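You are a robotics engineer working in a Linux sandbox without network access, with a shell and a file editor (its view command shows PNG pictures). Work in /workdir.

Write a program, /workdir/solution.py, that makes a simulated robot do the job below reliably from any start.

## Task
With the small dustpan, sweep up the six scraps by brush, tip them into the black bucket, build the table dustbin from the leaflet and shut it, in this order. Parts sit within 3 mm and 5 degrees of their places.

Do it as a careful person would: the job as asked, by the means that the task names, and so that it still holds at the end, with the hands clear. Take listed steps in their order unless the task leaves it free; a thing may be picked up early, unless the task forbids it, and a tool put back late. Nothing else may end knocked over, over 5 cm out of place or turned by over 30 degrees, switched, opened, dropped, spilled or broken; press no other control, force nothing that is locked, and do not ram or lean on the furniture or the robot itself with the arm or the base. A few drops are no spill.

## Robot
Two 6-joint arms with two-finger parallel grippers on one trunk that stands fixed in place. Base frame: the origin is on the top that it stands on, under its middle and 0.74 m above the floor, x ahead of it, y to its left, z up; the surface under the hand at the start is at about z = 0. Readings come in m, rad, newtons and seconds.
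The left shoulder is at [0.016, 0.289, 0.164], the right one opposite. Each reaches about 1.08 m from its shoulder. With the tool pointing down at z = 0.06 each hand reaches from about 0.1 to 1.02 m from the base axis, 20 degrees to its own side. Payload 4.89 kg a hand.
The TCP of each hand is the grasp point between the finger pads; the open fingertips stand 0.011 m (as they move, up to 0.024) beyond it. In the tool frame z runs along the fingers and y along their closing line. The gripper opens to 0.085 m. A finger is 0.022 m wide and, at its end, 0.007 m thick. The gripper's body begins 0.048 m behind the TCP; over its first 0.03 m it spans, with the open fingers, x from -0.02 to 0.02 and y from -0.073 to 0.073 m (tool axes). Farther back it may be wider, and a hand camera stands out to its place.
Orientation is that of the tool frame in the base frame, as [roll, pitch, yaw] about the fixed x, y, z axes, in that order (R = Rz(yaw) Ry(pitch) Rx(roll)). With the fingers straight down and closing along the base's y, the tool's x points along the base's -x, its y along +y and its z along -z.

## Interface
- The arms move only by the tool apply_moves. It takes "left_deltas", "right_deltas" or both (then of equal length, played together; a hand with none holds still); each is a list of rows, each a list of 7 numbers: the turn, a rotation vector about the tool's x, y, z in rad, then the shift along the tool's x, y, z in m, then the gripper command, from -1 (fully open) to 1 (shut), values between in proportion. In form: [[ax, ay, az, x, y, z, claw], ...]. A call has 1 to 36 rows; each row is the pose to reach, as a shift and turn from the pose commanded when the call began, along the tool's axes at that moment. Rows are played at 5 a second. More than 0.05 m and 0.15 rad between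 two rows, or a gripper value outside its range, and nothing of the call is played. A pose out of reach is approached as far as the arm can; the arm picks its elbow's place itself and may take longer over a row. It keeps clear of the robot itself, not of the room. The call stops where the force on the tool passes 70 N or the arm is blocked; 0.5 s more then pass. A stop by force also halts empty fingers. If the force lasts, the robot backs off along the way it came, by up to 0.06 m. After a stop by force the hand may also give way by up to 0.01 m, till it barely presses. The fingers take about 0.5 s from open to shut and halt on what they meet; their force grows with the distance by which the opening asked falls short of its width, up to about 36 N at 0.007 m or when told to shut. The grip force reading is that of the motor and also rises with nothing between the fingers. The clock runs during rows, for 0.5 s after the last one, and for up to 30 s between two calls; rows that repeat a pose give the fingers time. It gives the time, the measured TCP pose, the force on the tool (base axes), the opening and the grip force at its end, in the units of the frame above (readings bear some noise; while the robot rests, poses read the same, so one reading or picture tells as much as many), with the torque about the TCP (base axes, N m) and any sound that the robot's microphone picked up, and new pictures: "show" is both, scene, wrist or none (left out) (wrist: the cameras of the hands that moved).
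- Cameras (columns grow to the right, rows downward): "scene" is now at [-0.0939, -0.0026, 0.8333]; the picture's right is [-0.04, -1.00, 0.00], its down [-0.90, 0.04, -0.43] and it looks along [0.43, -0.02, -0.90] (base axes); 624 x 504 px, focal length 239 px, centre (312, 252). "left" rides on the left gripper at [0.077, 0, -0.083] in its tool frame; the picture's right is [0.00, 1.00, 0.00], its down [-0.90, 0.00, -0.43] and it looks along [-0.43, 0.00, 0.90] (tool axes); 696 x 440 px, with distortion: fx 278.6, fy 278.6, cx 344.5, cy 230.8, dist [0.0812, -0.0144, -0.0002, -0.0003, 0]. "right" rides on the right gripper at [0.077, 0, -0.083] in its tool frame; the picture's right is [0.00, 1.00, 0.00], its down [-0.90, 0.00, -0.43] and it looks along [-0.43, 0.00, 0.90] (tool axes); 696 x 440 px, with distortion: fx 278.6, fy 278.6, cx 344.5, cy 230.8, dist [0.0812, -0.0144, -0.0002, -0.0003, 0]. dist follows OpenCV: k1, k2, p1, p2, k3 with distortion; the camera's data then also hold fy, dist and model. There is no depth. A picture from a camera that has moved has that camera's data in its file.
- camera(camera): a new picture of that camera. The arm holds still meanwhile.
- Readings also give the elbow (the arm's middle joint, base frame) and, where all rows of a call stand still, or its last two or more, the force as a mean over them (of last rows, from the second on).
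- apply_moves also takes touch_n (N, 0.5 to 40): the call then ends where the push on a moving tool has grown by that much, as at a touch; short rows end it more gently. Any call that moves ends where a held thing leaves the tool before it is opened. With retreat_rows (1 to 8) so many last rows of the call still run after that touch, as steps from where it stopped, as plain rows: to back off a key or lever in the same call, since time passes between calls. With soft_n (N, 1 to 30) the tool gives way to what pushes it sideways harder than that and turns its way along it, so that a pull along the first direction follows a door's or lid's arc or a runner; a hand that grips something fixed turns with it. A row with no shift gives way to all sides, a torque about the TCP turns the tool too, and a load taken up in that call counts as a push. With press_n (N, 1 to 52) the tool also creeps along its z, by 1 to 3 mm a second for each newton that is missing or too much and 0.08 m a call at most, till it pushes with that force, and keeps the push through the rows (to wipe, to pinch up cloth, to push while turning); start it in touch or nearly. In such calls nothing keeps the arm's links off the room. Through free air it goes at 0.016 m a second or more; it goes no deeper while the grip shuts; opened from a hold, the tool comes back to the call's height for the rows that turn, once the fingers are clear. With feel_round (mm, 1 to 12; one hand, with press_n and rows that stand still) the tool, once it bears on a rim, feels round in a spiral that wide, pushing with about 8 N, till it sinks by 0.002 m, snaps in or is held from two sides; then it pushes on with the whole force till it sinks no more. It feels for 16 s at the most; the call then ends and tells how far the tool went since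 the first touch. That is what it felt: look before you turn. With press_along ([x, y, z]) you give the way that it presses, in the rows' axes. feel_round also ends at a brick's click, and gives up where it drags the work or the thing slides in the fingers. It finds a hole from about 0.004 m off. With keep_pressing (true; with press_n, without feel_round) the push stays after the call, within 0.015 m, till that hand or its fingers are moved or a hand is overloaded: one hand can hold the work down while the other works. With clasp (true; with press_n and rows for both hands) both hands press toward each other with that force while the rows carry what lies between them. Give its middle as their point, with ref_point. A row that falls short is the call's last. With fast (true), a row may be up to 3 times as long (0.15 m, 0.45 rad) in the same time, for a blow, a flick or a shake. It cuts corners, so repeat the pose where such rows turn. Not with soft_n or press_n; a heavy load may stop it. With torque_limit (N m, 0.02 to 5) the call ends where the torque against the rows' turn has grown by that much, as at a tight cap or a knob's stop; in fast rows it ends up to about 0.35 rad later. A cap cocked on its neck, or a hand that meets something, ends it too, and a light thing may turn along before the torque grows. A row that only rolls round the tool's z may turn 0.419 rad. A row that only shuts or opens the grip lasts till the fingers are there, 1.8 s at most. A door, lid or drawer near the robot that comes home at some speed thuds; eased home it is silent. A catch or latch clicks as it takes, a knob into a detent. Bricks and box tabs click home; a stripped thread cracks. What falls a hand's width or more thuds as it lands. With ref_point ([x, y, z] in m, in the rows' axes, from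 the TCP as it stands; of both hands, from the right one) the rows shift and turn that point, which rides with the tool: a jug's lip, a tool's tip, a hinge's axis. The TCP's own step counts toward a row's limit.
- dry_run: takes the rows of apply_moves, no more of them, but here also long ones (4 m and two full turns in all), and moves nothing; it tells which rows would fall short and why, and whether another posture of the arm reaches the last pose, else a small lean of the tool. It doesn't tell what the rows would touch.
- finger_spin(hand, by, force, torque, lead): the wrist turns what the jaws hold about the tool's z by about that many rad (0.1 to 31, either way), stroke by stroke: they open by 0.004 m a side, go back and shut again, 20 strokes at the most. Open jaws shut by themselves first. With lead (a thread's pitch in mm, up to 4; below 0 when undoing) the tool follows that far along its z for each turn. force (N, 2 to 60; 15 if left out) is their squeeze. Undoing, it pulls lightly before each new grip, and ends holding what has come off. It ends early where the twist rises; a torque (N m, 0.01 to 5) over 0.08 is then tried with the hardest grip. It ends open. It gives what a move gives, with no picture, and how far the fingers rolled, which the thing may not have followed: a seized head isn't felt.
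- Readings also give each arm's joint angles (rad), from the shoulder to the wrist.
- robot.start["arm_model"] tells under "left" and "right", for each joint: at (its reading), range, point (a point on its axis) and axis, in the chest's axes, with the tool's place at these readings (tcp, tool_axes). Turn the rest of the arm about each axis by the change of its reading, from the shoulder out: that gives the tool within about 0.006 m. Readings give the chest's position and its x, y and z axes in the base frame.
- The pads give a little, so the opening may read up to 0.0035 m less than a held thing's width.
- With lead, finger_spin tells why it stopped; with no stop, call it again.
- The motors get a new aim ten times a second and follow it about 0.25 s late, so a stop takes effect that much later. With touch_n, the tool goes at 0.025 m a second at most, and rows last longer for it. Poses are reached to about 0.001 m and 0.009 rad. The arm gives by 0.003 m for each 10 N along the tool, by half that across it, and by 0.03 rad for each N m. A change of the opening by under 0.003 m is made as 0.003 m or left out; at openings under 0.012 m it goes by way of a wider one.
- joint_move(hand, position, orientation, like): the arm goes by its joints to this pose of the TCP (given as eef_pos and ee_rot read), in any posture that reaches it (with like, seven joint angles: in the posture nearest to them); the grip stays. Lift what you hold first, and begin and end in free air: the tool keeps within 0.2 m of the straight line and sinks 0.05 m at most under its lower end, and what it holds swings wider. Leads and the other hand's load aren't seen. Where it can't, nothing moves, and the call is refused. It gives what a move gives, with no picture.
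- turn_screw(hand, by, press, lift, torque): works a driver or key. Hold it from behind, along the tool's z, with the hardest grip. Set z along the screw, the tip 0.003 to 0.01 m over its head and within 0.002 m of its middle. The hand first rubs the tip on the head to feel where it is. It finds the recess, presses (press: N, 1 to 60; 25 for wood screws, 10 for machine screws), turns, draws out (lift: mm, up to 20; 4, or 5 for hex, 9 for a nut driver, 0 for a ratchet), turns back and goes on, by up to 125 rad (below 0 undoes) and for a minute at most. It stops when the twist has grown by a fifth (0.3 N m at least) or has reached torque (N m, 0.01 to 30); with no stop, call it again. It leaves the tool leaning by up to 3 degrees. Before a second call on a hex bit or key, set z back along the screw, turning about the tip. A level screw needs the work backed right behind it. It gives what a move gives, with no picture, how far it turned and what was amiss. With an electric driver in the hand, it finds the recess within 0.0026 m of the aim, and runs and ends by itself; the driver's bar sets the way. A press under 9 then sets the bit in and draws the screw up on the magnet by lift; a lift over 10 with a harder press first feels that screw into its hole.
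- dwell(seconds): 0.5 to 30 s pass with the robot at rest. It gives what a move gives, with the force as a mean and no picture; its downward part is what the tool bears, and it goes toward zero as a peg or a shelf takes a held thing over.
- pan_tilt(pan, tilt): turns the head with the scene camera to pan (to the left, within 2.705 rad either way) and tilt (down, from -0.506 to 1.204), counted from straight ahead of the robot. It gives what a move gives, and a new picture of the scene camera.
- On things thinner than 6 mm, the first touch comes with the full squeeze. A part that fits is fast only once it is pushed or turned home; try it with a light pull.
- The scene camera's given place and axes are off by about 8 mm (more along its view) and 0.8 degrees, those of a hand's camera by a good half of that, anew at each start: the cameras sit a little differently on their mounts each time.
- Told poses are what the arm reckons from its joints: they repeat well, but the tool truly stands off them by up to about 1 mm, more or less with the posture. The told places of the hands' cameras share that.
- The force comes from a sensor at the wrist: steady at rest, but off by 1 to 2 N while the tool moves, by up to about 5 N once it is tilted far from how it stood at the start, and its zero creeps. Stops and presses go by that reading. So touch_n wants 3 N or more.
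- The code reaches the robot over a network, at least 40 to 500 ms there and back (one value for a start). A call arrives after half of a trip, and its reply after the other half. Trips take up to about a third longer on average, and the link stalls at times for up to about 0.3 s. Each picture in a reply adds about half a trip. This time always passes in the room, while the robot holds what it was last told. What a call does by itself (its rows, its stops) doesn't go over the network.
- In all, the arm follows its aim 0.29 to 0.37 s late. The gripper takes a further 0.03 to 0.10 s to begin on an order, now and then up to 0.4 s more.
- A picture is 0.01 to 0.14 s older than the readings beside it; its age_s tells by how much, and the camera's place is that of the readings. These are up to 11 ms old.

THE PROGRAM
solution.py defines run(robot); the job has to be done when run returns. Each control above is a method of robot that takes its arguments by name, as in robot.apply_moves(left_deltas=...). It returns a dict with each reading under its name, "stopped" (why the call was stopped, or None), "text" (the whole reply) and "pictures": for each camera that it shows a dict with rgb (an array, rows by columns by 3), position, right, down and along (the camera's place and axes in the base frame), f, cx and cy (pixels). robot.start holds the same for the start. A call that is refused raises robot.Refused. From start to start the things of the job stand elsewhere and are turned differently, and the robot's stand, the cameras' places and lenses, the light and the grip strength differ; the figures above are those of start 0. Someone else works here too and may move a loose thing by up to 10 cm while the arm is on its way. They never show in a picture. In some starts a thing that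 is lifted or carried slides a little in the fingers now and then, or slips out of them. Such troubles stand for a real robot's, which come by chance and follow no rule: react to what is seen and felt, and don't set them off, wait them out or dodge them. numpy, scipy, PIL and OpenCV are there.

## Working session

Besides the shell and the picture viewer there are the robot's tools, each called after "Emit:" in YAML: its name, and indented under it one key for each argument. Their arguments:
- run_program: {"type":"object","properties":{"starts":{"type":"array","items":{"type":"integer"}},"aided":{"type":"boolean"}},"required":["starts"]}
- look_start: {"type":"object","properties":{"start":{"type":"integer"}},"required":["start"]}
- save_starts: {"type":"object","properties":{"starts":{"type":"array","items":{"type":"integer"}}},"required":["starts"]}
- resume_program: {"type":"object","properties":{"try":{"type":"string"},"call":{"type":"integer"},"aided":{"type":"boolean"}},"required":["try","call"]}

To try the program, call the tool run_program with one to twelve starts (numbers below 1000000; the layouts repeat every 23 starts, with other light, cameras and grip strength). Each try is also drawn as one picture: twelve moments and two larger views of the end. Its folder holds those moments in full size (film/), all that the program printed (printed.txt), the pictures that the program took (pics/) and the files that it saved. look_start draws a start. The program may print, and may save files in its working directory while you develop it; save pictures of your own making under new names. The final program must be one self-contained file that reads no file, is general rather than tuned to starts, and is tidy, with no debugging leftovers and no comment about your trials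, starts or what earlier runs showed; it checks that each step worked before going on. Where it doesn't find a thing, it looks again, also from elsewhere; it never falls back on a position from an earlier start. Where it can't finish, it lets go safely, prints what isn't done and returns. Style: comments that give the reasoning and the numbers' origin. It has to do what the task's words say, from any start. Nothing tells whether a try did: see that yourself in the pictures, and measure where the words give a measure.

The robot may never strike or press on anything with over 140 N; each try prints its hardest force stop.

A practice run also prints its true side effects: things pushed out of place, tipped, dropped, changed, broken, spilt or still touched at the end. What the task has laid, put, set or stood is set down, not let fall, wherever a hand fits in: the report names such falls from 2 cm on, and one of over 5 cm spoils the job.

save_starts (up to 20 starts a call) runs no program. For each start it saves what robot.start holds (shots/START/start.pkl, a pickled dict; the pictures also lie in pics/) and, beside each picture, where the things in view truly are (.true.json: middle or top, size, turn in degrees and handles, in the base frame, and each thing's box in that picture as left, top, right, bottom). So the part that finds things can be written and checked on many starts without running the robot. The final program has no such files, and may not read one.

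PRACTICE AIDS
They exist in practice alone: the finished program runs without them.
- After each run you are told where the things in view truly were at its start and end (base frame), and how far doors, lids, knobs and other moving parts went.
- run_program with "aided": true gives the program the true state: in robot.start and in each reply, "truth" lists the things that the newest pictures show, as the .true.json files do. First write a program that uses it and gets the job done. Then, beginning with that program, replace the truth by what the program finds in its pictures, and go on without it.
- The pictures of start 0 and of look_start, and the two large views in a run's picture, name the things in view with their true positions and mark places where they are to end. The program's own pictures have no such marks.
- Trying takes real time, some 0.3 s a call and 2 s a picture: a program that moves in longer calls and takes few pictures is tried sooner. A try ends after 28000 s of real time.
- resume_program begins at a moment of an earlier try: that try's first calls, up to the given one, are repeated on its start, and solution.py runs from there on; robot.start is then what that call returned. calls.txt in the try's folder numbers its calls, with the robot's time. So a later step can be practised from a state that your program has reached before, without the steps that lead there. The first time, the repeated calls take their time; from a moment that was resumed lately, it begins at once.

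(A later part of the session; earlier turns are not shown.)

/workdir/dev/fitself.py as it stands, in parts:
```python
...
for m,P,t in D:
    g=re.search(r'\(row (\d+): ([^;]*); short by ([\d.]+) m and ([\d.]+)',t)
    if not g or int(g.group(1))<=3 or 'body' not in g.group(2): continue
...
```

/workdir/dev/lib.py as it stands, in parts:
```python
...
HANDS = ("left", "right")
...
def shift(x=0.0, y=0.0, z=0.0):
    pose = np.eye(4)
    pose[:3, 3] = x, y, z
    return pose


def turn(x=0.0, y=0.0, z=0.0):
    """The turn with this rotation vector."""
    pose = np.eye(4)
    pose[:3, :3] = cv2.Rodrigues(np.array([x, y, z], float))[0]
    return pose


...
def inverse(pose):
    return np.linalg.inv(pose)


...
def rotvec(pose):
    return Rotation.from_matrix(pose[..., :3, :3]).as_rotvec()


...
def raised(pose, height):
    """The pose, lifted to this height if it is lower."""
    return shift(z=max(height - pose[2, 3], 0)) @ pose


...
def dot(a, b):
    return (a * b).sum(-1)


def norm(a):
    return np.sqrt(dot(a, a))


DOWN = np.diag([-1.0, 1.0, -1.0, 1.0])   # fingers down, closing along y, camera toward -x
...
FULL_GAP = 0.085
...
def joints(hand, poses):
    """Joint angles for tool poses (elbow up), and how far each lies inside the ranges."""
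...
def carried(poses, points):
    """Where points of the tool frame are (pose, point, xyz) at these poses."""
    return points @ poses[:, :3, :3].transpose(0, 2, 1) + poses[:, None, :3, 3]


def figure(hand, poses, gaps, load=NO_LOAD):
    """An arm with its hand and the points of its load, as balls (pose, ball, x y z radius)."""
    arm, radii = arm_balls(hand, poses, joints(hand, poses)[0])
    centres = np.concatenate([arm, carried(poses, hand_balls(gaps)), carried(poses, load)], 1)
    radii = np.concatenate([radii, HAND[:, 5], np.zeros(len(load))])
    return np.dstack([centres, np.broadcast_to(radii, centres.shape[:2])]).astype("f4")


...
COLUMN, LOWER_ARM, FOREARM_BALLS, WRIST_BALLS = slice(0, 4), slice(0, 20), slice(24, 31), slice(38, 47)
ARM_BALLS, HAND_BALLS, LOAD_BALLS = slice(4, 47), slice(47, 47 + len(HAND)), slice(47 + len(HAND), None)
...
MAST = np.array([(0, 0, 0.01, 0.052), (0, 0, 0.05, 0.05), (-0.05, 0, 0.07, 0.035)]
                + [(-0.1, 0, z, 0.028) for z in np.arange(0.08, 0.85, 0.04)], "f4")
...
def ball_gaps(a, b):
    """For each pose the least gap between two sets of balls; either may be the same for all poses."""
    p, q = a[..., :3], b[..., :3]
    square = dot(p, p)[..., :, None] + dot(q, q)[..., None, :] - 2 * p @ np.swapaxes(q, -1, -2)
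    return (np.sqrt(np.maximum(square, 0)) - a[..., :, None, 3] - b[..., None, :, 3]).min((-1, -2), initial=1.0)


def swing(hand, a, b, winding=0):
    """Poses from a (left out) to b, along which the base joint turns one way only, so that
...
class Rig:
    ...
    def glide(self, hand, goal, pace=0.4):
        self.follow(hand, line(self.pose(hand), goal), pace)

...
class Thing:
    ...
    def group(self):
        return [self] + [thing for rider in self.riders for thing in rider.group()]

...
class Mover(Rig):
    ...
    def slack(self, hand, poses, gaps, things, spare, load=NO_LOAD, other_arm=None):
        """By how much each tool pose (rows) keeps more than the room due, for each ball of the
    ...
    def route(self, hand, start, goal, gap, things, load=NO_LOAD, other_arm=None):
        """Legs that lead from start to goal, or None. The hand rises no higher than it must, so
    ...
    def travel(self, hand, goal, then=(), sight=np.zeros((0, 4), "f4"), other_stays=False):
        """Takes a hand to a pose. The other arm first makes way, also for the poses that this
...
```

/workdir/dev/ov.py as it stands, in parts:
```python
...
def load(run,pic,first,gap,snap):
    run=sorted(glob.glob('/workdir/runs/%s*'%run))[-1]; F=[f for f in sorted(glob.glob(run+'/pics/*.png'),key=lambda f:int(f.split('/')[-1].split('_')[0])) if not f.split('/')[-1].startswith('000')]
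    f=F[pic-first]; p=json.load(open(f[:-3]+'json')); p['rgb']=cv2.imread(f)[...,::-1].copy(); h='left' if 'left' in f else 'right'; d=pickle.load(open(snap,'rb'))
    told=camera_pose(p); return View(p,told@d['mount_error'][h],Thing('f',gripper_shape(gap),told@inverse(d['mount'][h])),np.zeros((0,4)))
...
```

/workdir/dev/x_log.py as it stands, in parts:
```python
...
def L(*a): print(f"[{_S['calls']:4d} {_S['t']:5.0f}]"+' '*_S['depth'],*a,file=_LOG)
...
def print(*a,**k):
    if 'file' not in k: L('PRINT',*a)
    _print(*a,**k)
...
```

```bash
cd /workdir && cat src/54_search.py
```

```text
# ---------------------------------------------------------------------------------------
# Searching. Pictures from several places are laid over each other in a level plane: what
# really lies at that height coincides, and all else blurs.
# ---------------------------------------------------------------------------------------

class Chart:
    """A part of the table (middle, size and cell in m) as these views show it."""

    def __init__(self, views, middle, size, cell):
        counts = [fft.next_fast_len(math.ceil(length / cell)) for length in np.broadcast_to(size, 2)]
        axes = [centre + (np.arange(count) - count // 2) * cell for centre, count in zip(middle, counts)]
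        self.views, self.cell = views, cell
        self.grid = np.stack(np.meshgrid(*axes, [0.0], indexing="ij"), -1)[:, :, 0].astype("f4")
        self.spectra = {}

    def layers(self, height, bare=False):
        """For each view: the view, its tones in the plane at this height, and where they count."""
        for view in self.views:
            pixels = view.pixels(self.grid + height * UP)
            valid = view.inside(pixels) & (sample(view.bare if bare else view.free, pixels, cv2.INTER_NEAREST) > 0)
            if valid.any():
                yield view, sample(view.tones, pixels), valid

    def spectrum(self, height):
        """The Fourier transform of the edges at this height. An edge is a complex number with
        twice its angle, so that its two sides add up while clutter cancels."""
        if height not in self.spectra:
            total, count = np.zeros(self.grid.shape[:2], "c8"), 1.0
            for _, tones, valid in self.layers(height):
                gx, gy = (cv2.Sobel(tones, -1, *order, scale=1 / 8) for order in ((0, 1), (1, 0)))
                xx, xy, yy = dot(gx, gx), dot(gx, gy), dot(gy, gy)
                total += valid * (yy - xx - 2j * xy) / (xx + yy + (1.3 * FAINT_EDGE) ** 2)
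                count = count + valid
            self.spectra[height] = fft.fft2(ndimage.gaussian_filter(total / count, 0.7).astype("c8"))
        return self.spectra[height]

    def places(self, shape, rest, yaws, count):
        """The likeliest places, as (score, pose), of a shape that lies in this rest."""
        thing = Thing("", shape, rest)
        points, tangents = apply(rest, shape.points), shape.tangents @ rest[:3, :3].T
        eyes = [(x * shape.radius, y * shape.radius, 0.45) for x, y in ((-1.5, 0), (1.5, 0), (0, -1.5), (0, 1.5))]
        weight = sum(1.0 - hidden(points, np.array(eye), [thing]) for eye in eyes)
        weight *= (np.abs(tangents[:, 2]) < 0.3) & (np.abs(shape.normals @ rest[2, :3]) < 0.08)
        level = np.rint(points[:, 2] / (2 * self.cell)).astype(int)
        levels = sorted(set(level), key=lambda k: -weight[level == k].sum())[:3]
        weight /= weight[np.isin(level, levels)].sum()
        best, best_yaw = np.full(self.grid.shape[:2], -1.0, "f4"), np.zeros(self.grid.shape[:2])
        for yaw in yaws:
            cells = np.rint(apply(turn(z=yaw), points)[:, :2] / self.cell).astype(int) % best.shape
            edge = weight * np.exp(2j * (np.arctan2(tangents[:, 1], tangents[:, 0]) + yaw))
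            product = 0
            for k in levels:
                stamp = np.zeros(best.shape, "c8")
                np.add.at(stamp, tuple(cells[level == k].T), edge[level == k])
                height = round(np.average(points[level == k, 2], weights=weight[level == k] + 1e-9), 3)
                product = product + self.spectrum(height) * fft.fft2(stamp).conj()
            score = fft.ifft2(product).real
            best_yaw[score > best] = yaw
            best = np.maximum(best, score)
        return [(best[cell], flat(*self.grid[cell][:2], best_yaw[cell]) @ rest)
                for cell in peaks(best, min(shape.radius / 2, 0.03) / self.cell)[:count]]

    def spots(self, tint, count):
        """Where patches of this tint lie, the clearest first. Glare pales a colour but keeps
        its hue, so only the direction away from grey is judged."""
        total, seen = np.zeros(self.grid.shape[:2], "f4"), 1.0
        hue = (np.array(tint) - GREY) / norm(np.array(tint) - GREY)
        for view, tones, valid in self.layers(0.02, bare=True):
            colour = tones[..., 1:] - view.table_tint - GREY
            along, off = colour @ hue, colour @ [hue[1], -hue[0]]
            total += valid * np.clip(along / norm(np.array(tint) - GREY) * 4 - 2, 0, 1) * (np.abs(off) < 0.2 * along)
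            seen = seen + valid
        score = ndimage.gaussian_filter(total / seen, 0.006 / self.cell)
        return [self.grid[cell] for cell in peaks(score, 0.02 / self.cell)[:count] if score[cell] > 0.08]

    def oddness(self, things, height, where):
        """How much each cell differs in tint or grain from the surface round it (0 to 1; shade
        changes neither). Only cells in "where" count."""
        points, scores = self.grid[::2, ::2].reshape(-1, 3), [np.full(where.shape, np.nan)]

        def mean(values, weight, sigma):
            weight = weight.astype("f4")[..., None]
            total = cv2.GaussianBlur(np.dstack([values * weight, weight]), (0, 0), sigma / self.cell)
            return total[..., :-1] / (total[..., -1:] + 1e-6)

        for view, tones, valid in self.layers(height, bare=True):
            shown = (valid & where)[::2, ::2].ravel()
            shown[shown] = ~hidden(points[shown] + (height - 0.002) * UP, view.camera[:3, 3], things)
            shown = cv2.erode(shown.reshape(where[::2, ::2].shape).astype("u1"), np.ones((3, 3)))
            valid = cv2.resize(shown, where.shape[::-1], interpolation=cv2.INTER_NEAREST) > 0
            plain = valid
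            for _ in range(3):
                stain = norm(mean(tones[..., 1:] - mean(tones[..., 1:], plain, 0.018), valid, 0.002))
                plain = valid * np.where(stain < 0.04, 1, 0.01)
            grain = np.abs(mean(tones[..., :1] - mean(tones[..., :1], valid, 0.004), valid, 0.001))[..., 0]
            score = mean(np.minimum(stain / 0.12 + grain / 0.3, 1)[..., None], valid, 0.002)[..., 0]
            scores.append(np.where(valid, score, np.nan))
        count = np.isfinite(scores).sum(0)
        median = np.take_along_axis(np.sort(scores, 0), np.maximum(count - 1, 0)[None] // 2, 0)[0]
        return np.nan_to_num(median)

    def footprints(self, things, spare):
        """The cells that lie under these things, or less than "spare" from that."""
        covered = np.zeros(self.grid.shape[:2], "u1")
        for thing in things:
            for outline in thing.shape.footprints:
                cells = (apply(thing.pose, outline) - self.grid[0, 0])[:, 1::-1] / self.cell
                cv2.fillConvexPoly(covered, cv2.convexHull(np.rint(cells).astype("i4")), 1)
        return ndimage.distance_transform_edt(covered == 0) * self.cell <= spare if covered.any() else covered > 0

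    def litter(self, table, things, least):
        """Where scraps lie on the table, the clearest first, down to the least clearness given."""
        where = (np.abs(apply(inverse(table.pose), self.grid)[..., :2]) < (0.38, 0.63)).all(-1) & (self.grid[..., 0] > 0.01)
        where &= ~self.footprints([thing for thing in things if thing.lowest() < 0.02], 0.003)
        where &= from_feet(self.grid) > 0.02      # the shade round them
        # A scrap is some 18 mm across: this blur leaves it at about 0.8, and a stray edge at 0.3.
        score = ndimage.gaussian_filter(self.oddness(things, 0.006, where), 0.004 / self.cell)
        return [self.grid[cell].astype(float) for cell in peaks(score, 0.008 / self.cell) if score[cell] > least]


GREY = np.array([-0.07, -0.2])      # the tint of a grey thing, counted from that of the table


def peaks(score, spacing):
    """The cells that are highest within this many cells, the highest first."""
    cells = np.argwhere((score == ndimage.maximum_filter(score, 2 * int(spacing) + 1)) & (score > 0))
    return sorted(map(tuple, cells), key=lambda cell: -score[cell])


def resting(shape, attitude):
    """The pose in which a shape lies on the table in this attitude, with its middle over the origin."""
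    lowest = apply(attitude, shape.skin)[:, 2].min() if tilt_of(attitude) > 0 else 0
    return shift(*-apply(attitude, shape.middle)[:2], -lowest) @ attitude


def clip_attitudes(shape):
    """A clip can lie on either side, or on any long face of the hull round its profile."""
    corners = cv2.convexHull(np.concatenate([shape.skin, shape.points])[:, ::2].astype("f4") / MM)[:, 0]
    corners = cv2.approxPolyDP(corners, 1.0, True)[:, 0]
    faces = [b - a for a, b in zip(corners, np.roll(corners, -1, 0)) if norm(b - a) > 9]
    return [turn(y=math.atan2(z, x)) for x, z in faces] + [turn(x=side * math.pi / 2) for side in (-1, 1)]


class Kind:
    """How to find a kind of thing: its attitudes on the table, the turn about its z after which
    it looks the same, and for the small ones the tint, counted from that of the table."""

    def __init__(self, shape, period, attitudes=(np.eye(4),), tint=None):
        self.shape, self.period, self.tint = shape, period * DEG, tint
        self.rests = [resting(shape, attitude) for attitude in attitudes]


# In the order in which they are looked for: the plainest first, which then claim their places.
KINDS = {"shell": Kind(SHELL, 180), "bucket": Kind(BUCKET, 180), "hoop": Kind(HOOP, 180), "plinth": Kind(PLINTH, 180),
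         "collar": Kind(COLLAR, 360), "pan": Kind(PAN, 360), "brush": Kind(BRUSH, 180),
         "roll": Kind(ROLL, 180, tint=(-0.45, -0.11)), "pod": Kind(POD, 5, tint=(0.09, 0.64)),
         "comb": Kind(COMB, 360, clip_attitudes(COMB), (0.43, 0.72)),
         "hook": Kind(HOOK, 360, clip_attitudes(HOOK), (-0.53, -0.77)),
         "label": Kind(LABEL, 360, clip_attitudes(LABEL), (0.8, 0.4))}


def best_views(views, point, count=6):
    """The nearest views that show a point."""
    showing = [view for view in views if view.inside(view.pixels(point), 15)
               and view.free[tuple(view.pixels(point).astype(int)[::-1])]]
    return sorted(showing, key=lambda view: norm(view.camera[:3, 3] - point))[:count]


def locate(thing, chart, others):
    """Puts a thing where it suits the chart's views best. Returns the share of its edges met there."""
    # The half-built bin is known by the last of its large parts.
    mark = [part for part in thing.group() if part is thing or part.name in ("shell", "collar")][-1]
    kind, seat, candidates, before = KINDS[mark.name], inverse(thing.pose) @ mark.pose, [], thing.pose.copy()

    def vacant(point):
        return all(norm(other.middle()[:2] - point[:2]) > min(0.4 * other.shape.radius, 0.035) for other in others)

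    if kind.tint:
        for spot in [spot for spot in chart.spots(kind.tint, 8) if vacant(spot)][:1]:
            views = best_views(chart.views, spot + 0.01 * UP, 4)
            for rest, yaw in itertools.product(kind.rests, np.arange(0, kind.period - 1e-6, 30 * DEG)):
                thing.put(flat(*spot[:2], yaw) @ rest)
                share, _ = fit(thing, views, others, (0.005, 0.005, 0, 0, 0, 0.18), rounds=1)
                candidates.append((share, thing.pose.copy()))
    else:
        # A shape that is nearly the same after half a turn is tried both ways.
        for yaws in np.arange(0, kind.period - 1e-6, 5 * DEG).reshape(-1, 36):
            places = chart.places(kind.shape, kind.rests[0] @ seat, yaws, 10)
            candidates += [(score, pose @ inverse(seat)) for score, pose in places if vacant(apply(pose, kind.shape.middle))][:4]
    fits = []
    for _, pose in sorted(candidates, key=lambda place: -place[0])[:12]:
        thing.put(pose)
        share, _ = fit(thing, best_views(chart.views, thing.middle()), others, (0.004, 0.004, 0, 0, 0, 0.1))
        fits.append((share, thing.pose.copy()))
    if not fits:
        return 0.0
    share, pose = max(fits, key=lambda entry: entry[0])
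    if kind.period == math.pi:
        pose = min((pose @ turn(z=flip) for flip in FLIPS), key=lambda flipped: apart(flipped, before)[1])
    # It may lean on something; that is believed only if it suits the pictures clearly better.
    thing.put(pose)
    leaning, _ = fit(thing, best_views(chart.views, thing.middle()), others, (0.004, 0.004, 0.003, 0.06, 0.06, 0.05), rounds=4)
    if leaning < share + 0.08 or tilt_of(thing.pose @ inverse(pose)) < 3 * DEG:
        thing.put(pose)
        leaning = share
    return leaning


def same_place(name, a, b, distance, angle):
    """Whether two poses of a kind of thing are alike, its symmetry allowed for."""
    middle, period, between = KINDS[name].shape.middle, KINDS[name].period, inverse(a) @ b
    return (norm(apply(a, middle) - apply(b, middle)) < distance
            and max(tilt_of(between), abs(wrap(yaw_of(between), period))) < angle)
```

```bash
cd /workdir && cat src/50_sight.py src/40_shapes.py
```

```text
# ---------------------------------------------------------------------------------------
# Things and pictures.
# ---------------------------------------------------------------------------------------

class Thing:
    """A shape at a pose. Riders are the things that move with it."""

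    def __init__(self, name, shape, pose=None):
        self.name, self.shape, self.pose = name, shape, pose
        self.riders = []
        self.loose = name in KINDS      # it lies about and may be moved, by the robot or by someone else

    def group(self):
        return [self] + [thing for rider in self.riders for thing in rider.group()]

    def move(self, motion):
        for thing in self.group():
            thing.pose = motion @ thing.pose

    def put(self, pose):
        if self.pose is None:
            self.pose = np.eye(4)
        self.move(pose @ inverse(self.pose))

    def middle(self):
        return apply(self.pose, self.shape.middle)

    def lowest(self):
        return apply(self.pose, self.shape.skin)[:, 2].min()

    def twin(self, pose=None):
        """A copy without riders, which stays where it is put."""
        return Thing(self.name, self.shape, (self.pose if pose is None else pose).copy())

    def points(self):
        """Points about 10 mm apart all over the thing and its riders."""
        points = np.concatenate([apply(thing.pose, thing.shape.skin) for thing in self.group()])
        own = apply(inverse(self.pose), points)
        return points[np.unique(np.rint(own / 0.008), axis=0, return_index=True)[1]]

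    def distance(self, points):
        return self.shape.distance(apply(inverse(self.pose), points))

    def room(self, points):
        """How far points lie, seen from above, from the box round the thing."""
        corners = apply(self.pose, self.shape.skin)[:, :2] @ turn(z=yaw_of(self.pose))[:2, :2]
        middle, half = (corners.max(0) + corners.min(0)) / 2, np.ptp(corners, axis=0) / 2
        return outside(*np.moveaxis(np.abs(points[..., :2] @ turn(z=yaw_of(self.pose))[:2, :2] - middle) - half, -1, 0))


def distance_to(things, points, within):
    """Distance of points (..., xyz) from the nearest thing, exact up to the given distance."""
    flat_points = points.reshape(-1, 3)
    least = np.full(len(flat_points), within, "f4")
    for thing in things:
        local = (flat_points - thing.pose[:3, 3]) @ thing.pose[:3, :3]
        near = np.flatnonzero(((local > thing.shape.low - within) & (local < thing.shape.high + within)).all(1))
        if len(near):
            least[near] = np.minimum(least[near], thing.shape.distance(local[near]))
    return least.reshape(points.shape[:-1])


def hidden(points, eye, things):
    """Which of the points the things hide from an eye; found by stepping along the rays."""
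    length = norm(eye - points)
    rays = (eye - points) / length[:, None]
    result = np.zeros(len(points), bool)
    for thing in things:
        along = dot(thing.middle() - points, rays)
        chord = np.sqrt(np.maximum(thing.shape.radius ** 2 - dot(thing.middle() - points, thing.middle() - points) + along ** 2, 0))
        at, end = np.maximum(along - chord, 1.2 * MM), np.minimum(along + chord, length)
        start, way = apply(inverse(thing.pose), points), rays @ thing.pose[:3, :3]
        for count in range(30):
            live = np.flatnonzero((at < end) & ~result)
            if not len(live):
                break
            gap = thing.shape.distance(start[live] + at[live, None] * way[live])
            result[live] = gap < -0.05 * MM
            at[live] += np.maximum(gap, min(0.6 + 0.3 * count, 2.5) * MM)
    return result


def shaded(points, eye, balls):
    """Which of the points the balls (x, y, z, radius) hide from an eye."""
    length, centres = norm(points - eye)[:, None], balls[:, :3] - eye
    along = (points - eye) @ centres.T / length
    return ((dot(centres, centres) - along ** 2 < balls[:, 3] ** 2) & (along > 0) & (along < length)).any(1)


class View:
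    """A picture with its camera (x right, y down, z along), the fingers in front of it and the
    balls (x, y, z, radius) round the rest of the robot."""

    def __init__(self, picture, camera, fingers, body):
        self.rgb, self.camera, self.fingers, self.body = picture["rgb"], camera, [fingers], body
        self.lens = np.array([[picture["f"], 0, picture["cx"]], [0, picture.get("fy", picture["f"]), picture["cy"]], [0, 0, 1]])
        self.bend = np.array(picture.get("dist", [0.0] * 5), float)

    def tones(self):
        """Brightness and two colour axes as logarithms, so that shade changes only the first."""
        red, green, blue = cv2.split(np.log(cv2.GaussianBlur(self.rgb.astype("f4"), (0, 0), 0.7) + 12))
        return cv2.merge([(red + 2 * green + blue) / 4, red - green, (red + green) / 2 - blue])

    def free(self):
        """The pixels that the fingers leave free, with 8 px to spare."""
        coarse = np.stack(np.meshgrid(*(np.arange(2, size, 4) for size in self.rgb.shape[1::-1])), -1)
        far = apply(self.camera, 0.25 * self.rays(coarse))
        covered = hidden(far, self.camera[:3, 3], self.fingers).reshape(coarse.shape[:2]).astype("u1")
        return 1 - cv2.resize(cv2.dilate(covered, np.ones((5, 5))), self.rgb.shape[1::-1])

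    def bare(self):
        """The free pixels that show no other part of the robot either."""
        coarse = np.stack(np.meshgrid(*(np.arange(2, size, 4) for size in self.rgb.shape[1::-1])), -1)
        covered = shaded(apply(self.camera, self.rays(coarse)), self.camera[:3, 3], self.body + (0, 0, 0, 0.012))
        return self.free * (1 - cv2.resize(covered.reshape(coarse.shape[:2]).astype("u1"), self.rgb.shape[1::-1]))

    def table_tint(self):
        """Most of what lies before the robot at table height is bare table."""
        pixels = self.pixels(np.mgrid[0:0.6:0.01, -0.62:0.62:0.01, 0:1].T.reshape(-1, 3))
        columns, rows = pixels[self.inside(pixels)].astype(int).T
        return np.median(self.tones[rows, columns, 1:][self.bare[rows, columns] > 0], 0)

    def pixels(self, points):
        """Where points show; those behind the camera get a place far outside the picture."""
        x, y, z = np.moveaxis((points - self.camera[:3, 3]) @ self.camera[:3, :3], -1, 0)
        x, y = x / np.maximum(z, 1e-4), y / np.maximum(z, 1e-4)
        k1, k2, p1, p2 = self.bend[:4]
        r2 = np.minimum(x * x + y * y, 3)
        gain = 1 + k1 * r2 + k2 * r2 * r2
        bent = np.stack([x * gain + 2 * p1 * x * y + p2 * (r2 + 2 * x * x), y * gain + p1 * (r2 + 2 * y * y) + 2 * p2 * x * y], -1)
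        return np.where(z[..., None] > 0.01, bent * np.diag(self.lens)[:2] + self.lens[:2, 2], -1e4)

    def inside(self, pixels, border=4):
        return ((pixels > border) & (pixels < np.array(self.rgb.shape[1::-1]) - 1 - border)).all(-1)

    def rays(self, pixels):
        """Unit directions, in the camera's frame, through these pixels."""
        plane = cv2.undistortPoints(np.asarray(pixels, float).reshape(-1, 1, 2), self.lens, self.bend)[:, 0]
        rays = np.column_stack([plane, np.ones(len(plane))])
        return rays / norm(rays)[:, None]

    def edges(self, group, others):
        """The points and directions of the group's edges that this view can see."""
        eye, points, tangents = self.camera[:3, 3], [], []
        for thing in group:
            point, normal = apply(thing.pose, thing.shape.points), thing.shape.normals @ thing.pose[:3, :3].T
            tangent = thing.shape.tangents @ thing.pose[:3, :3].T
            across = np.cross(tangent, eye - point)
            # A rounded corner makes an edge only where the ray grazes it (its lines are 8 degrees apart).
            keep = np.abs(dot(normal, eye - point)) < math.sin(4 * DEG) * norm(across)
            keep &= self.inside(self.pixels(point)) & (norm(across) > 0.25 * norm(eye - point))
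            points.append(point[keep])
            tangents.append(tangent[keep])
        points, tangents = np.concatenate(points), np.concatenate(tangents)
        seen = ~hidden(points, eye, group + [thing for thing in others if thing not in group] + self.fingers)
        seen &= ~shaded(points, eye, self.body)
        return points[seen], tangents[seen]


def sample(image, pixels, order=cv2.INTER_LINEAR):
    return cv2.remap(image, pixels.astype("f4"), None, order, borderMode=cv2.BORDER_REPLICATE)


PROFILE_STEP = 0.5    # pixels between the samples across an edge
FAINT_EDGE = 0.025    # the change of tone a pixel that counts half: some four times the grain


def edge_profiles(view, points, tangents, frame, reach):
    """For each edge point: the picture's edges across it, as weighted peaks, and how many
    pixels the point goes across its edge with each of the frame's six motions."""
    pixels = view.pixels(points)
    along = view.pixels(points + 1e-4 * tangents) - pixels
    along /= norm(along)[:, None] + 1e-12
    across = along[:, ::-1] * [1, -1]
    slope = np.stack([dot(view.pixels(points + 1e-4 * axis) - pixels, across) / 1e-4 for axis in frame[:3, :3].T], 1)
    levers = np.hstack([slope, np.cross(apply(inverse(frame), points), slope)])
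    offsets = np.arange(-reach - 2, reach + 3) * PROFILE_STEP
    spots = pixels[:, None] + offsets[:, None] * across[:, None]
    tones = sum(sample(view.tones, spots + side * along[:, None], cv2.INTER_CUBIC) for side in (-1.2, 0, 1.2)) / 3
    change = norm(tones[:, 2:] - tones[:, :-2])
    before, here, after = change[:, :-2], change[:, 1:-1], change[:, 2:]
    weights = np.where((here > before) & (here >= after), here ** 2 / (here ** 2 + FAINT_EDGE ** 2), 0)
    places = offsets[2:-2] + PROFILE_STEP * np.clip((after - before) / (2 * (2 * here - before - after) + 1e-9), -0.5, 0.5)
    return weights, places, levers


def best_motion(weights, places, levers, doubt, search):
    """The motion, in units of doubt, that lays the most edge points on edges of the picture:
    first by drawing many and narrowing down on the best, then by least squares."""
    levers, reach, rows = levers * doubt, weights.shape[1] // 2, np.arange(len(weights))
    motion, scatter = np.zeros(6), np.eye(6)
    for _ in range(6 if search else 0):
        blur = np.clip(0.3 * np.sqrt(np.mean(dot(levers @ scatter, levers @ scatter))), 0.6, 3.0)
        bell = -0.5 * (np.arange(-int(4 * blur), int(4 * blur) + 1)[None] * PROFILE_STEP / blur) ** 2
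        worth = np.exp(ndimage.grey_dilation(np.log(weights + 1e-3), structure=bell, mode="nearest"))
        worth -= worth.mean(1, keepdims=True)
        worth[:, [0, -1]] = 0
        drawn = motion + RANDOM.standard_normal((400, 6)) @ scatter.T
        drawn[0] = motion
        some = rows[::1 + len(rows) // 500]
        column = np.clip(np.rint(drawn @ levers[some].T / PROFILE_STEP).astype(int) + reach, 0, 2 * reach)
        order = np.argsort(0.003 * dot(drawn, drawn) - worth[some, column].mean(1))
        motion, elite = drawn[order[0]], drawn[order[:30]] - drawn[order[0]]
        scatter = np.linalg.cholesky(elite.T @ elite / len(elite) + 1e-6 * np.eye(6))
    for blur in (1.0, 0.8, 0.7, 0.6, 0.6):
        misses = places - (levers @ motion)[:, None]
        support = weights * np.exp(-0.5 * (misses / blur) ** 2)
        nearest = support.argmax(1)
        weight, miss = support[rows, nearest], misses[rows, nearest]
        # Neighbouring points err alike, so that ten of them count as one reading good to 0.5 px.
        normal = 0.4 * levers.T @ (weight[:, None] * levers) + np.eye(6)
        motion = motion + np.linalg.solve(normal, 0.4 * levers.T @ (weight * miss) - motion)
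    return motion * doubt, weight


def fit(thing, views, others, doubt, frame=None, rounds=3):
    """Moves a thing, with its riders, to where its edges lie on those of the pictures. The doubt
    tells how far off it may be along and about the frame's axes (upright at its middle, if
    none is given). Returns the share of its visible edges that were met, and their count."""
    frame = shift(*thing.middle()) if frame is None else frame
    doubt, share, count = np.array(doubt, float), 0.0, 0
    for number in range(rounds):
        seen = [(view, *view.edges(thing.group(), others)) for view in views]
        seen = [entry for entry in seen if len(entry[1]) > 5]
        if not seen:
            return 0.0, 0
        nearest = min(norm(view.camera[:3, 3] - points).min() for view, points, _ in seen)
        swing_px = 280 / nearest * (doubt[:3].max() + thing.shape.radius * doubt[3:].max())
        reach = int(np.clip(2 * swing_px, 4, 40) / PROFILE_STEP)
        found = [edge_profiles(view, points, tangents, frame, reach) for view, points, tangents in seen]
        motion, weight = best_motion(*(np.concatenate(part) for part in zip(*found)), doubt, search=number < 2)
        thing.move(frame @ nudge(motion) @ inverse(frame))
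        frame = frame @ nudge(motion)
        doubt, share, count = doubt * 0.4, weight.mean(), len(weight)
    return share, count


# ---------------------------------------------------------------------------------------
# Shapes. One model of each thing serves both to keep clear of it and to find it in pictures.
# ---------------------------------------------------------------------------------------

class Prism:
    """A prism over a rounded rectangle, given in mm; with a wall it is a tube, and with a taper
    its foot is set in by that much. Its role is "solid", "plain" (a solid whose edges are given
    apart) or "recess" (only its upper rim counts)."""

    def __init__(self, wide, deep, low, high, x=0, y=0, corner=0, wall=0, taper=0, frame=np.eye(4), role="solid"):
        self.frame = frame @ shift(x * MM, y * MM, (low + high) / 2 * MM)
        self.half = np.array([wide, deep, high - low]) * MM / 2
        self.corner, self.wall, self.taper, self.role = corner * MM, wall * MM, taper * MM, role

    def outline(self, inset, step):
        """Points round the section, and the outward normals there."""
        radius, (a, b) = max(self.corner - inset, 0), self.half[:2] - inset
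        points, normals = [], []
        for quarter in range(4):
            c, s = math.cos(quarter * math.pi / 2), math.sin(quarter * math.pi / 2)
            side = spread(2 * (b - radius), step) * 2 * (b - radius) - (b - radius)
            arc = spread(radius * math.pi / 2, step) * math.pi / 2
            normal = np.array([(1, 0)] * len(side) + [(math.cos(t), math.sin(t)) for t in arc]).reshape(-1, 2)
            centre = np.array([(a - radius, t) for t in side] + [(a - radius, b - radius)] * len(arc)).reshape(-1, 2)
            spin = np.array([[c, s, 0], [-s, c, 0]])
            points.append((centre + radius * normal) @ spin)
            normals.append(normal @ spin)
            a, b = b, a
        return np.concatenate(points), np.concatenate(normals)

    def skin(self, step):
        """Points on the sides, with the corners among them."""
        rings = []
        for z in np.linspace(-1, 1, 2 + int(self.half[2] / 0.015)):
            inset = self.taper * (1 - z) / 2
            reach = self.half[:2] - inset - (1 - math.sqrt(0.5)) * max(self.corner - inset, 0)
            corners = [(x * reach[0], y * reach[1], 0) for x in (-1, 1) for y in (-1, 1)]
            rings.append(np.concatenate([self.outline(inset, step)[0], corners]) + z * self.half[2] * UP)
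        return apply(self.frame, np.concatenate(rings))

    def edges(self, step):
        """Rows of a point, the edge's direction, a point that must be in free air for the
        edge to exist, and a normal if the edge is only the outline of a rounded corner."""
        rows = []
        for inset, out in ((0, 1), (self.wall, -1))[:2 if self.wall else 1]:
            for end in (1,) if self.role == "recess" else (1, -1):
                points, normals = self.outline(inset + self.taper * (end < 0), step)
                rim = points + end * self.half[2] * UP
                free = rim + (MM * UP if self.role == "recess" else 0.7 * MM * out * normals - 0.3 * MM * end * UP)
                rows.append(np.hstack([rim, np.cross(UP, normals), free, 0 * rim]))
        rounded = self.corner > 2 * MM
        for angle in np.arange(4, 360, 8) * DEG if rounded else np.arange(45, 360, 90) * DEG:
            normal = np.array([math.cos(angle), math.sin(angle), 0])
            top = np.sign(normal) * (self.half - self.corner) + self.corner * normal + self.half[2] * UP
            rise = 2 * self.half[2] * UP + self.taper * normal
            facing = rounded * np.cross(np.cross(UP, normal), rise) / norm(rise)
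            for part in spread(2 * self.half[2], step) if self.role != "recess" else ():
                point = top - part * rise
                rows.append(np.concatenate([point, rise / norm(rise), point + 0.7 * MM * normal, facing])[None])
        rows = np.concatenate(rows).reshape(-1, 4, 3) @ self.frame[:3, :3].T
        rows[:, ::2] += self.frame[:3, 3]
        return rows


def spread(length, step):
    """Even fractions along a length, about a step apart."""
    count = round(length / step)
    return (np.arange(count) + 0.5) / max(count, 1)


class Shape:
    """A union of prisms. Strokes are further edges, as lists of corner points in mm."""

    def __init__(self, prisms, strokes=(), step=0.004):
        solids = [prism for prism in prisms if prism.role != "recess"]
        into = inverse(np.array([prism.frame for prism in solids]))
        self.axes = into[:, :3, :3].transpose(2, 1, 0).reshape(3, -1).astype("f4")
        self.origins = into[:, :3, 3].T.astype("f4")
        self.half = np.array([prism.half for prism in solids], "f4").T
        self.corner = np.array([prism.corner for prism in solids], "f4")
        self.wall = np.array([prism.wall or 9.0 for prism in solids], "f4")
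        self.slope = np.array([prism.taper / prism.half[2] / 2 for prism in solids], "f4")
        self.footprints = [prism.skin(min(2 * step, 0.012)) for prism in solids]
        rows = [prism.edges(step) for prism in prisms if prism.role != "plain"]
        for stroke in strokes:
            for a, b in itertools.pairwise(np.array(stroke, float) * MM):
                rows += [[(a + t * (b - a), (b - a) / norm(b - a), UP, 0 * UP)] for t in spread(norm(b - a), step)]
        rows = np.concatenate(rows) if rows else np.zeros((0, 4, 3))
        self.points, self.tangents, _, self.normals = rows[self.distance(rows[:, 2]) > 0].transpose(1, 0, 2)
        self.skin = np.concatenate(self.footprints)
        both = np.concatenate([self.skin, self.points])
        self.low, self.high = both.min(0), both.max(0)
        self.middle = (self.low + self.high) / 2
        self.radius = norm(both - self.middle).max() + 0.003

    def distance(self, points):
        """Signed distance of points, given in the shape's frame."""
        local = (points.astype("f4") @ self.axes).reshape(len(points), 3, len(self.wall)) + self.origins
        x, y, z = (np.abs(local) - self.half).transpose(1, 0, 2)
        inset = self.slope * np.clip(self.half[2] - local[:, 2], 0, 2 * self.half[2])
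        across = outside(x + self.corner, y + self.corner) - self.corner + inset
        return outside(np.maximum(across, -self.wall - across), z).min(1)


def outside(a, b):
    """Signed distance from the corner a <= 0, b <= 0."""
    return np.sqrt(np.maximum(a, 0) ** 2 + np.maximum(b, 0) ** 2) + np.minimum(np.maximum(a, b), 0)


def mirrored(stroke):
    return [stroke, [(-x, y, z) for x, y, z in stroke]]
```

```bash
cd /workdir && cat > dev/e_dry.py <<'EOF'
import pickle, time
R=job.robot
job.things=[]
for hand in HANDS: job.glide(hand, raised(job.pose(hand), 0.34), 1.0)
job.travel('right', shift(0.1,-0.85,0.4)@turn(z=-1.5)@DOWN, other_stays=True)
job.travel('left', shift(0.3,0.0,0.25)@DOWN, other_stays=True)
def dry(hand, poses):
    st=inverse(job.pose(hand))@np.array(poses)
    rows=np.column_stack([rotvec(st), st[:,:3,3], np.full(len(st),-1.0)])
    try: return R.dry_run(**{hand+'_deltas':rows.tolist()})
    except R.Refused as e: return dict(text='REFUSED '+str(e))
r=dry('left',[shift(0.2,-0.15,0.1)@DOWN, shift(-0.1,-0.15,0.1)@DOWN, shift(0.2,-0.05,0.2)@DOWN, shift(-0.1,-0.05,0.2)@DOWN])
L(list(r)); L(r['text'])
rng=np.random.default_rng(1); out=[]; t0=time.time()
def sample(region):
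    while True:
        p=rng.uniform(*region); h=rng.uniform(-3.14,3.14)
        pose=shift(*p)@turn(z=h)@turn(y=rng.choice([0,0.3,0.6,0.9]))@turn(z=rng.uniform(-3.14,3.14))@DOWN
        if joints('left',pose[None])[1][0]>0.05:
            s=job.slack('left',pose[None],FULL_GAP,[],0)[0]
            if -0.015<s[-6:].min()<0.05 and s[:-7].min()>0: return pose
for region,start,n in ((((-0.08,-0.3,0.05),(0.2,0.15,0.4)),shift(0.2,0.0,0.25)@DOWN,200),(((0.0,0.15,0.05),(0.35,0.7,0.42)),shift(0.35,0.35,0.3)@DOWN,200)):
    job.travel('left',start,other_stays=True)
    for i in range(n):
        pose=sample(region)
        legs=job.route('left',job.pose('left'),pose,FULL_GAP,[]) 
        path=np.concatenate(legs) if legs else swing('left',job.pose('left'),pose)
        path=path[np.unique(np.linspace(0,len(path)-1,24).round().astype(int))]
        out.append((path,bool(legs),dry('left',path)['text']))
    pickle.dump(out,open('dry.pkl','wb')); L(len(out),time.time()-t0)
EOF
echo '{"exp":"/workdir/dev/e_dry.py"}' > dev/cfg.json
```

```text
(no output)
```

Emit:
run_program:
  starts: [1]
  aided: true

```text
start 1: the program ran to its end; ended at 61 s after 408 calls; force stops 0; side effects: none; picture: runs/047_start1/film.png
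truly, at the start (base frame, m): small dustpan middle [0.251, -0.41, 0.02], turned -141.0 degrees; black bucket middle [0.232, 0.412, 0.057], turned -2.0 degrees; bin plinth middle [0.305, 0.031, 0.011], turned 102.0 degrees; small bag roll middle [0.42, -0.019, 0.013], turned 123.0 degrees; small bag roll middle [0.109, -0.07, 0.013], turned -85.0 degrees; charcoal pod middle [0.348, 0.179, 0.012], turned -18.0 degrees; liner hoop middle [0.367, 0.279, 0.006], turned -84.0 degrees; bin shell middle [0.257, 0.175, 0.069], turned 156.0 degrees; lid collar middle [0.426, 0.459, 0.018], turned -164.0 degrees; brush comb middle [0.368, 0.144, 0.008], turned -56.0 degrees; brush hook middle [0.454, -0.143, 0.012], turned -46.0 degrees; label clip middle [0.462, -0.337, 0.009], turned -35.0 degrees; hand brush middle [0.435, -0.242, 0.042], turned -10.0 degrees; bristles middle [0.436, -0.234, 0.015], turned to -0.0 degrees (shut -45.0, open 45.0); leaflet middle [0.609, 0.049, 0.133], turned -90.0 degrees; table bin lid middle [0.445, 0.392, 0.085], turned to 96.0 degrees (shut 0.0, open 96.0)
truly, at the end (base frame, m): small dustpan middle [0.251, -0.41, 0.02], turned -141.0 degrees; black bucket middle [0.232, 0.412, 0.057], turned -2.0 degrees; bin plinth middle [0.305, 0.031, 0.011], turned 102.0 degrees; small bag roll middle [0.42, -0.019, 0.013], turned 123.0 degrees; small bag roll middle [0.109, -0.07, 0.013], turned -85.0 degrees; charcoal pod middle [0.348, 0.179, 0.012], turned -18.0 degrees; liner hoop middle [0.367, 0.279, 0.006], turned -84.0 degrees; bin shell middle [0.257, 0.175, 0.069], turned 156.0 degrees; lid collar middle [0.426, 0.459, 0.018], turned -164.0 degrees; brush comb middle [0.368, 0.144, 0.008], turned -56.0 degrees; brush hook middle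 [0.454, -0.143, 0.012], turned -46.0 degrees; label clip middle [0.462, -0.337, 0.009], turned -35.0 degrees; table bin lid middle [0.445, 0.392, 0.085], turned to 96.0 degrees (shut 0.0, open 96.0); leaflet middle [0.609, 0.049, 0.133], turned -90.0 degrees
truly, parts that move: bristles turns from -45 (shut) to 45 (open) degrees: -0 at the start, -0 to -0 on the way, -0 at the end; table bin lid turns from 0 (shut) to 96 (open) degrees: 96 at the start, 96 to 96 on the way, 96 at the end
```

```bash
cd /workdir && cut -c1-900 runs/047_start1/log.txt; cat > dev/dry1.py <<'EOF'
import sys,pickle,re,collections; sys.path.insert(0,'dev')
from lib import *
out=pickle.load(open('runs/047_start1/dry.pkl','rb'))
print(collections.Counter(re.sub(r'[\d.\-]+','#',t)[:130] for _,_,t in out).most_common(6))
EOF
OMP_NUM_THREADS=1 python3 dev/dry1.py
```

```text
[   6    12] ['stopped', 'text', 'left hand would fall short', 'truth', 'pictures']
[   6    12] left hand would fall short: row 2, 3, 4 (row 2: the arm would meet the robot's body; short by 0.117 m and 0.0 rad; no clear posture reaches the last pose from here; it does with the tool turned by [0.524, 0.0, 0.0] rad about the base axes)
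[ 207    14] 200 50.868961811065674
[ 408    40] 400 87.24006080627441
[('every row is in reach', 283), ('left hand would fall short: row #, #, #, #, #, # (row #: joint # at its end (# is at the shoulder); short by # m and # rad; anothe', 9), ("left hand would fall short: row # (row #: the arm would meet the robot's body; short by # m and # rad; another posture of the arm ", 9), ('left hand would fall short: row #, #, #, #, # (row #: joint # at its end (# is at the shoulder); short by # m and # rad; another p', 8), ("left hand would fall short: row #, #, # (row #: the arm would meet the robot's body; short by # m and # rad; no clear posture reac", 6), ("left hand would fall short: row #, # (row #: the arm would meet the robot's body; short by # m and # rad; no clear posture reaches", 5)]
```

```bash
cd /workdir && cat > dev/dry1.py <<'EOF'
import sys,pickle,re,collections; sys.path.insert(0,'dev')
from lib import *
out=pickle.load(open('runs/047_start1/dry.pkl','rb'))
good=[];bad=[];why=collections.Counter()
for k,(path,routed,t) in enumerate(out):
    m=re.search(r'\(row (\d+): ([^;]*);',t)
    if not m: good+=list(path); continue
    i=int(m.group(1))-1; good+=list(path[:i]); why[(re.sub(r'\(.*','',m.group(2)),routed)]+=1
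    if 'body' in m.group(2): bad.append((k,path[i],routed,float(re.search(r'short by ([\d.]+)',t).group(1))))
print(why)
def feats(P):
    P=np.array(P); b=figure('left',P,FULL_GAP); h=b[:,HAND_BALLS]
    pole=MAST[3:]; foot=MAST[:3]
    return dict(hand_pole=ball_gaps(h,pole),wrist_pole=ball_gaps(b[:,35:47],pole),fore_pole=ball_gaps(b[:,20:35],pole),upper_pole=ball_gaps(b[:,4:20],pole),
      hand_foot=ball_gaps(h,foot),wrist_foot=ball_gaps(b[:,35:47],foot),hand_low=ball_gaps(h,b[:,LOWER_ARM]),hand_fore=ball_gaps(h,b[:,FOREARM_BALLS]),wrist_low=ball_gaps(b[:,WRIST_BALLS],b[:,LOWER_ARM]),
      j4_low=ball_gaps(b[:,31:38],b[:,LOWER_ARM]))
G=feats(good);B=feats([b[1] for b in bad])
print(' '.join(f'{k:>10}' for k in G))
for q in (0,0.1,0.5): print(' '.join(f'{np.percentile(G[k],q)*1000:10.0f}' for k in G),'good pct',q)
for i,b in enumerate(bad): print(' '.join(f'{B[k][i]*1000:10.0f}' for k in G),b[0],int(b[2]),b[3],np.round(b[1][:3,3]*1000))
EOF
OMP_NUM_THREADS=1 python3 dev/dry1.py | sed 's/  */ /g'
```

```text
Counter({("the arm would meet the robot's body", True): 43, ('joint 6 at its end ', True): 36, ("the arm would meet the robot's body", False): 21, ('the arm would meet the other arm', True): 8, ('joint 6 at its end ', False): 5, ('the arm would meet the other arm', False): 2, ("the arm can't take that pose from this posture", True): 2})
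 hand_pole wrist_pole fore_pole upper_pole hand_foot wrist_foot hand_low hand_fore wrist_low j4_low
 2 5 0 9 4 57 24 25 68 60 good pct 0
 20 22 4 12 14 75 29 48 76 73 good pct 0.1
 31 29 19 29 37 98 36 70 87 95 good pct 0.5
 65 116 255 261 53 132 229 203 239 197 16 1 0.009 [ 50. 23. 153.]
 35 51 214 302 159 247 223 212 244 200 22 1 0.008 [-12. 85. 270.]
 19 19 151 308 217 301 342 223 292 234 25 1 0.006 [ -4. -41. 332.]
 24 43 203 318 179 257 250 212 233 192 28 1 0.004 [ 49. 82. 286.]
 39 80 229 273 180 264 304 199 283 227 32 1 0.011 [ 12. -12. 297.]
 87 106 73 135 226 308 314 149 296 237 34 1 0.005 [ -47. -159. 296.]
 59 83 215 281 68 154 250 205 232 192 35 1 0.007 [ 60. 4. 178.]
 75 116 267 256 42 122 256 264 222 185 39 1 0.006 [ 40. -25. 145.]
 32 77 145 196 194 269 255 117 296 237 40 1 0.006 [ 7. -20. 317.]
 24 -8 153 317 191 277 381 225 267 216 47 0 0.008 [ 40. -33. 317.]
 54 38 192 298 58 146 240 210 210 178 49 1 0.007 [ 69. 12. 176.]
 37 83 291 249 110 175 205 256 144 133 51 0 0.003 [ 15. -44. 235.]
 154 45 161 181 75 120 377 163 264 214 52 1 0.006 [ 163. -109. 104.]
 64 97 238 269 45 131 227 221 238 196 53 1 0.006 [ 35. 58. 158.]
 60 62 246 279 41 125 188 256 168 149 57 1 0.018 [ -8. 51. 148.]
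 39 46 233 287 111 191 242 231 202 171 60 1 0.014 [ -8. 19. 222.]
 52 16 123 231 61 148 319 169 290 232 61 0 0.006 [ 42. -62. 168.]
 63 89 223 278 64 151 235 209 225 187 62 1 0.004 [ 63. 16. 173.]
 34 66 243 279 157 242 206 223 242 199 69 1 0.009 [-16. 81. 266.]
 20 75 260 259 122 187 203 238 247 203 70 0 0.019 [-26. 64. 233.]
 182 44 147 156 103 129 402 192 269 218 71 1 0.01 [ 202. -107. 116.]
 17 29 188 306 82 159 265 242 218 182 73 0 0.007 [-14. 50. 187.]
 56 37 199 310 199 272 272 212 248 203 75 1 0.009 [ 28. 40. 303.]
 95 24 137 225 79 163 389 221 286 230 76 0 0.005 [ 46. -123. 159.]
 54 78 220 279 81 167 293 259 232 192 79 1 0.008 [ 28. -42. 196.]
 43 37 165 292 40 107 291 222 243 199 96 1 0.004 [ 17. -47. 131.]
 48 81 264 304 36 124 152 248 96 86 100 1 0.006 [-19. 100. 115.]
 69 61 215 291 31 101 211 213 180 156 108 1 0.004 [ 18. 58. 122.]
 50 66 195 288 92 177 290 197 255 208 112 0 0.005 [ 50. -28. 202.]
 27 24 99 227 199 246 280 136 296 237 121 1 0.005 [ 49. 8. 313.]
 24 47 173 297 143 219 319 226 275 222 125 1 0.007 [ 29. -48. 245.]
 55 68 192 247 49 94 274 197 260 211 130 0 0.008 [ 98. 29. 118.]
 58 33 159 275 105 147 183 127 260 226 131 1 0.003 [ 11. 124. 217.]
 83 25 120 212 86 172 388 209 292 234 135 1 0.006 [ 25. -125. 164.]
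 86 28 88 210 165 250 393 192 296 237 138 1 0.004 [ -7. -154. 242.]
 50 61 161 212 55 135 336 179 290 233 144 1 0.004 [ 28. -56. 149.]
 75 26 142 227 115 158 361 210 281 226 149 0 0.003 [ 92. -114. 159.]
 109 23 139 229 135 200 424 250 282 227 156 0 0.008 [ 18. -191. 186.]
 61 100 239 269 108 181 291 241 270 218 159 0 0.006 [ 19. -34. 211.]
 20 96 275 252 200 281 289 235 287 231 161 0 0.011 [-13. -5. 339.]
 66 104 243 267 74 153 286 238 248 203 162 1 0.007 [ 35. -36. 177.]
 40 67 221 284 116 201 232 222 239 197 163 1 0.011 [ 13. 63. 227.]
 117 30 147 209 90 151 409 236 276 223 165 1 0.008 [ 75. -154. 135.]
 36 114 229 239 51 134 238 192 271 220 171 1 0.014 [ 5. 1. 183.]
 4 52 234 276 166 253 274 241 259 211 172 0 0.011 [-23. 41. 287.]
 26 57 200 292 198 282 280 175 276 223 173 0 0.009 [ 26. 22. 312.]
 155 48 160 178 135 170 447 249 271 219 176 0 0.007 [ 61. -234. 142.]
 50 44 194 292 138 226 243 206 270 218 179 1 0.01 [ -7. 53. 259.]
 16 50 218 287 263 341 306 199 279 225 184 0 0.007 [ 11. -15. 376.]
 66 65 237 277 58 133 231 247 187 160 188 1 0.005 [ 16. 10. 163.]
 58 -1 149 313 95 170 229 173 255 208 196 0 0.005 [ 59. 86. 212.]
 69 104 274 262 24 101 195 240 108 103 197 0 0.008 [ 74. -10. 129.]
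 518 420 19 99 494 513 64 194 126 145 216 1 0.011 [196. 548. 224.]
 549 422 17 82 527 504 108 228 146 138 289 1 0.007 [281. 554. 233.]
 547 552 201 284 492 567 29 196 97 141 302 0 0.011 [196. 547. 127.]
 421 440 51 113 432 519 54 141 141 198 304 1 0.01 [159. 417. 306.]
 585 547 366 407 550 582 63 218 118 142 312 1 0.01 [ 91. 645. 72.]
 496 466 83 91 431 485 65 218 112 135 322 1 0.006 [257. 453. 140.]
 443 382 5 12 473 533 103 138 187 194 324 0 0.007 [238. 438. 316.]
 520 509 108 169 509 590 93 167 180 198 332 1 0.005 [189. 516. 287.]
 445 526 146 215 449 532 25 112 106 184 334 0 0.011 [159. 439. 270.]
 164 139 269 256 189 227 84 138 158 196 341 1 0.009 [ 34. 252. 241.]
 508 335 51 65 492 394 180 252 108 96 345 1 0.026 [364. 445. 297.]
 499 478 104 201 476 545 45 172 119 184 363 1 0.009 [261. 437. 273.]
```

```bash
cd /workdir && cat > dev/dry2.py <<'EOF'
import sys,pickle,re,collections; sys.path.insert(0,'dev')
from lib import *
from scipy.optimize import differential_evolution
out=pickle.load(open('runs/047_start1/dry.pkl','rb'))
good=[];bad=[]
for k,(path,routed,t) in enumerate(out):
    m=re.search(r'\(row (\d+): ([^;]*);',t)
    if not m: good+=list(path[-4:]); continue
    i=int(m.group(1))-1; good+=list(path[max(0,i-3):i])
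    if 'body' in m.group(2): bad.append(path[i])
P=np.array(good+bad); y=np.array([0]*len(good)+[1]*len(bad)); F=figure('left',P,FULL_GAP)
def seg(p,a,b):
    t=np.clip(dot(p-a,b-a)/dot(b-a,b-a),0,1); return norm(p-a-t[...,None]*(b-a))
def model(v):
    x0,x1,h0,rh,zh,rc,rw,rf,rlow,cx=v
    a,b=np.array([x0,0,h0]),np.array([x1,0,0.85])
    hand=carried(P,np.array([(0,0,z) for z in np.linspace(-0.11,zh,5)])); cam=carried(P,np.array([(cx,0,-0.09)]))
    d=np.min([seg(hand,a,b).min(1)-rh,seg(cam,a,b).min(1)-rc,seg(F[:,31:47,:3],a,b).min(1)-rw,seg(F[:,4:31,:3],a,b).min(1)-rf],0)
    low=np.min([(norm(hand[:,:,None]-F[:,None,LOWER_ARM,:3])-F[:,None,LOWER_ARM,3]).min((1,2))-rh,(norm(cam[:,:,None]-F[:,None,LOWER_ARM,:3])-F[:,None,LOWER_ARM,3]).min((1,2))-rc],0)+rlow
    return d,low
def loss(v):
    d=np.minimum(*model(v)); return (np.maximum(0,0.001-d)[y==0]**0.7).sum()+5*(np.maximum(0,d+0.001)[y==1]**0.7).sum()
r=differential_evolution(loss,[(-0.15,0),(-0.15,0),(0,0.3),(0.05,0.18),(-0.08,0.03),(0.03,0.18),(0.05,0.16),(0.05,0.16),(-0.03,0.08),(0.04,0.1)],maxiter=60,popsize=10,seed=1,polish=False)
print(np.round(r.x,3),r.fun); d,low=model(r.x); m=np.minimum(d,low)
print('good but <0',np.sort(np.round(m[y==0]*1000))[:30]); print('bad but >0',[(int(a*1000),int(b*1000),np.round(p[:3,3]*1000).astype(int).tolist()) for a,b,p in zip(d[y==1],low[y==1],P[y==1]) if min(a,b)>0])
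EOF
time OMP_NUM_THREADS=1 python3 dev/dry2.py
```

```text
[-0.014 -0.146  0.04   0.098 -0.052  0.048  0.08   0.083  0.004  0.079] 10.89037573448988
good but <0 [-35. -32. -30. -27. -27. -26. -25. -24. -23. -22. -22. -19. -19. -19.
 -17. -17. -16. -16. -16. -16. -15. -15. -14. -13. -12. -11. -11. -11.
 -11. -11.]
bad but >0 [(8, 208, [50, 23, 153]), (53, 295, [-47, -159, 296]), (5, 229, [60, 4, 178]), (3, 236, [40, -25, 145]), (1, 188, [35, 58, 158]), (9, 214, [63, 16, 173]), (17, 123, [-19, 100, 115]), (3, 270, [50, -28, 202]), (15, 362, [-7, -154, 242]), (5, 311, [28, -56, 149]), (3, 264, [35, -36, 177]), (9, 178, [74, -10, 129]), (7, 41, [196, 548, 224]), (10, 73, [281, 554, 233]), (193, 7, [196, 547, 127]), (44, 34, [159, 417, 306]), (357, 34, [91, 645, 72]), (81, 31, [257, 453, 140]), (102, 74, [189, 516, 287]), (139, 0, [159, 439, 270]), (103, 52, [34, 252, 241]), (71, 130, [364, 445, 297]), (86, 15, [261, 437, 273])]
real	1m11.935s
user	1m11.232s
sys	0m0.052s
```

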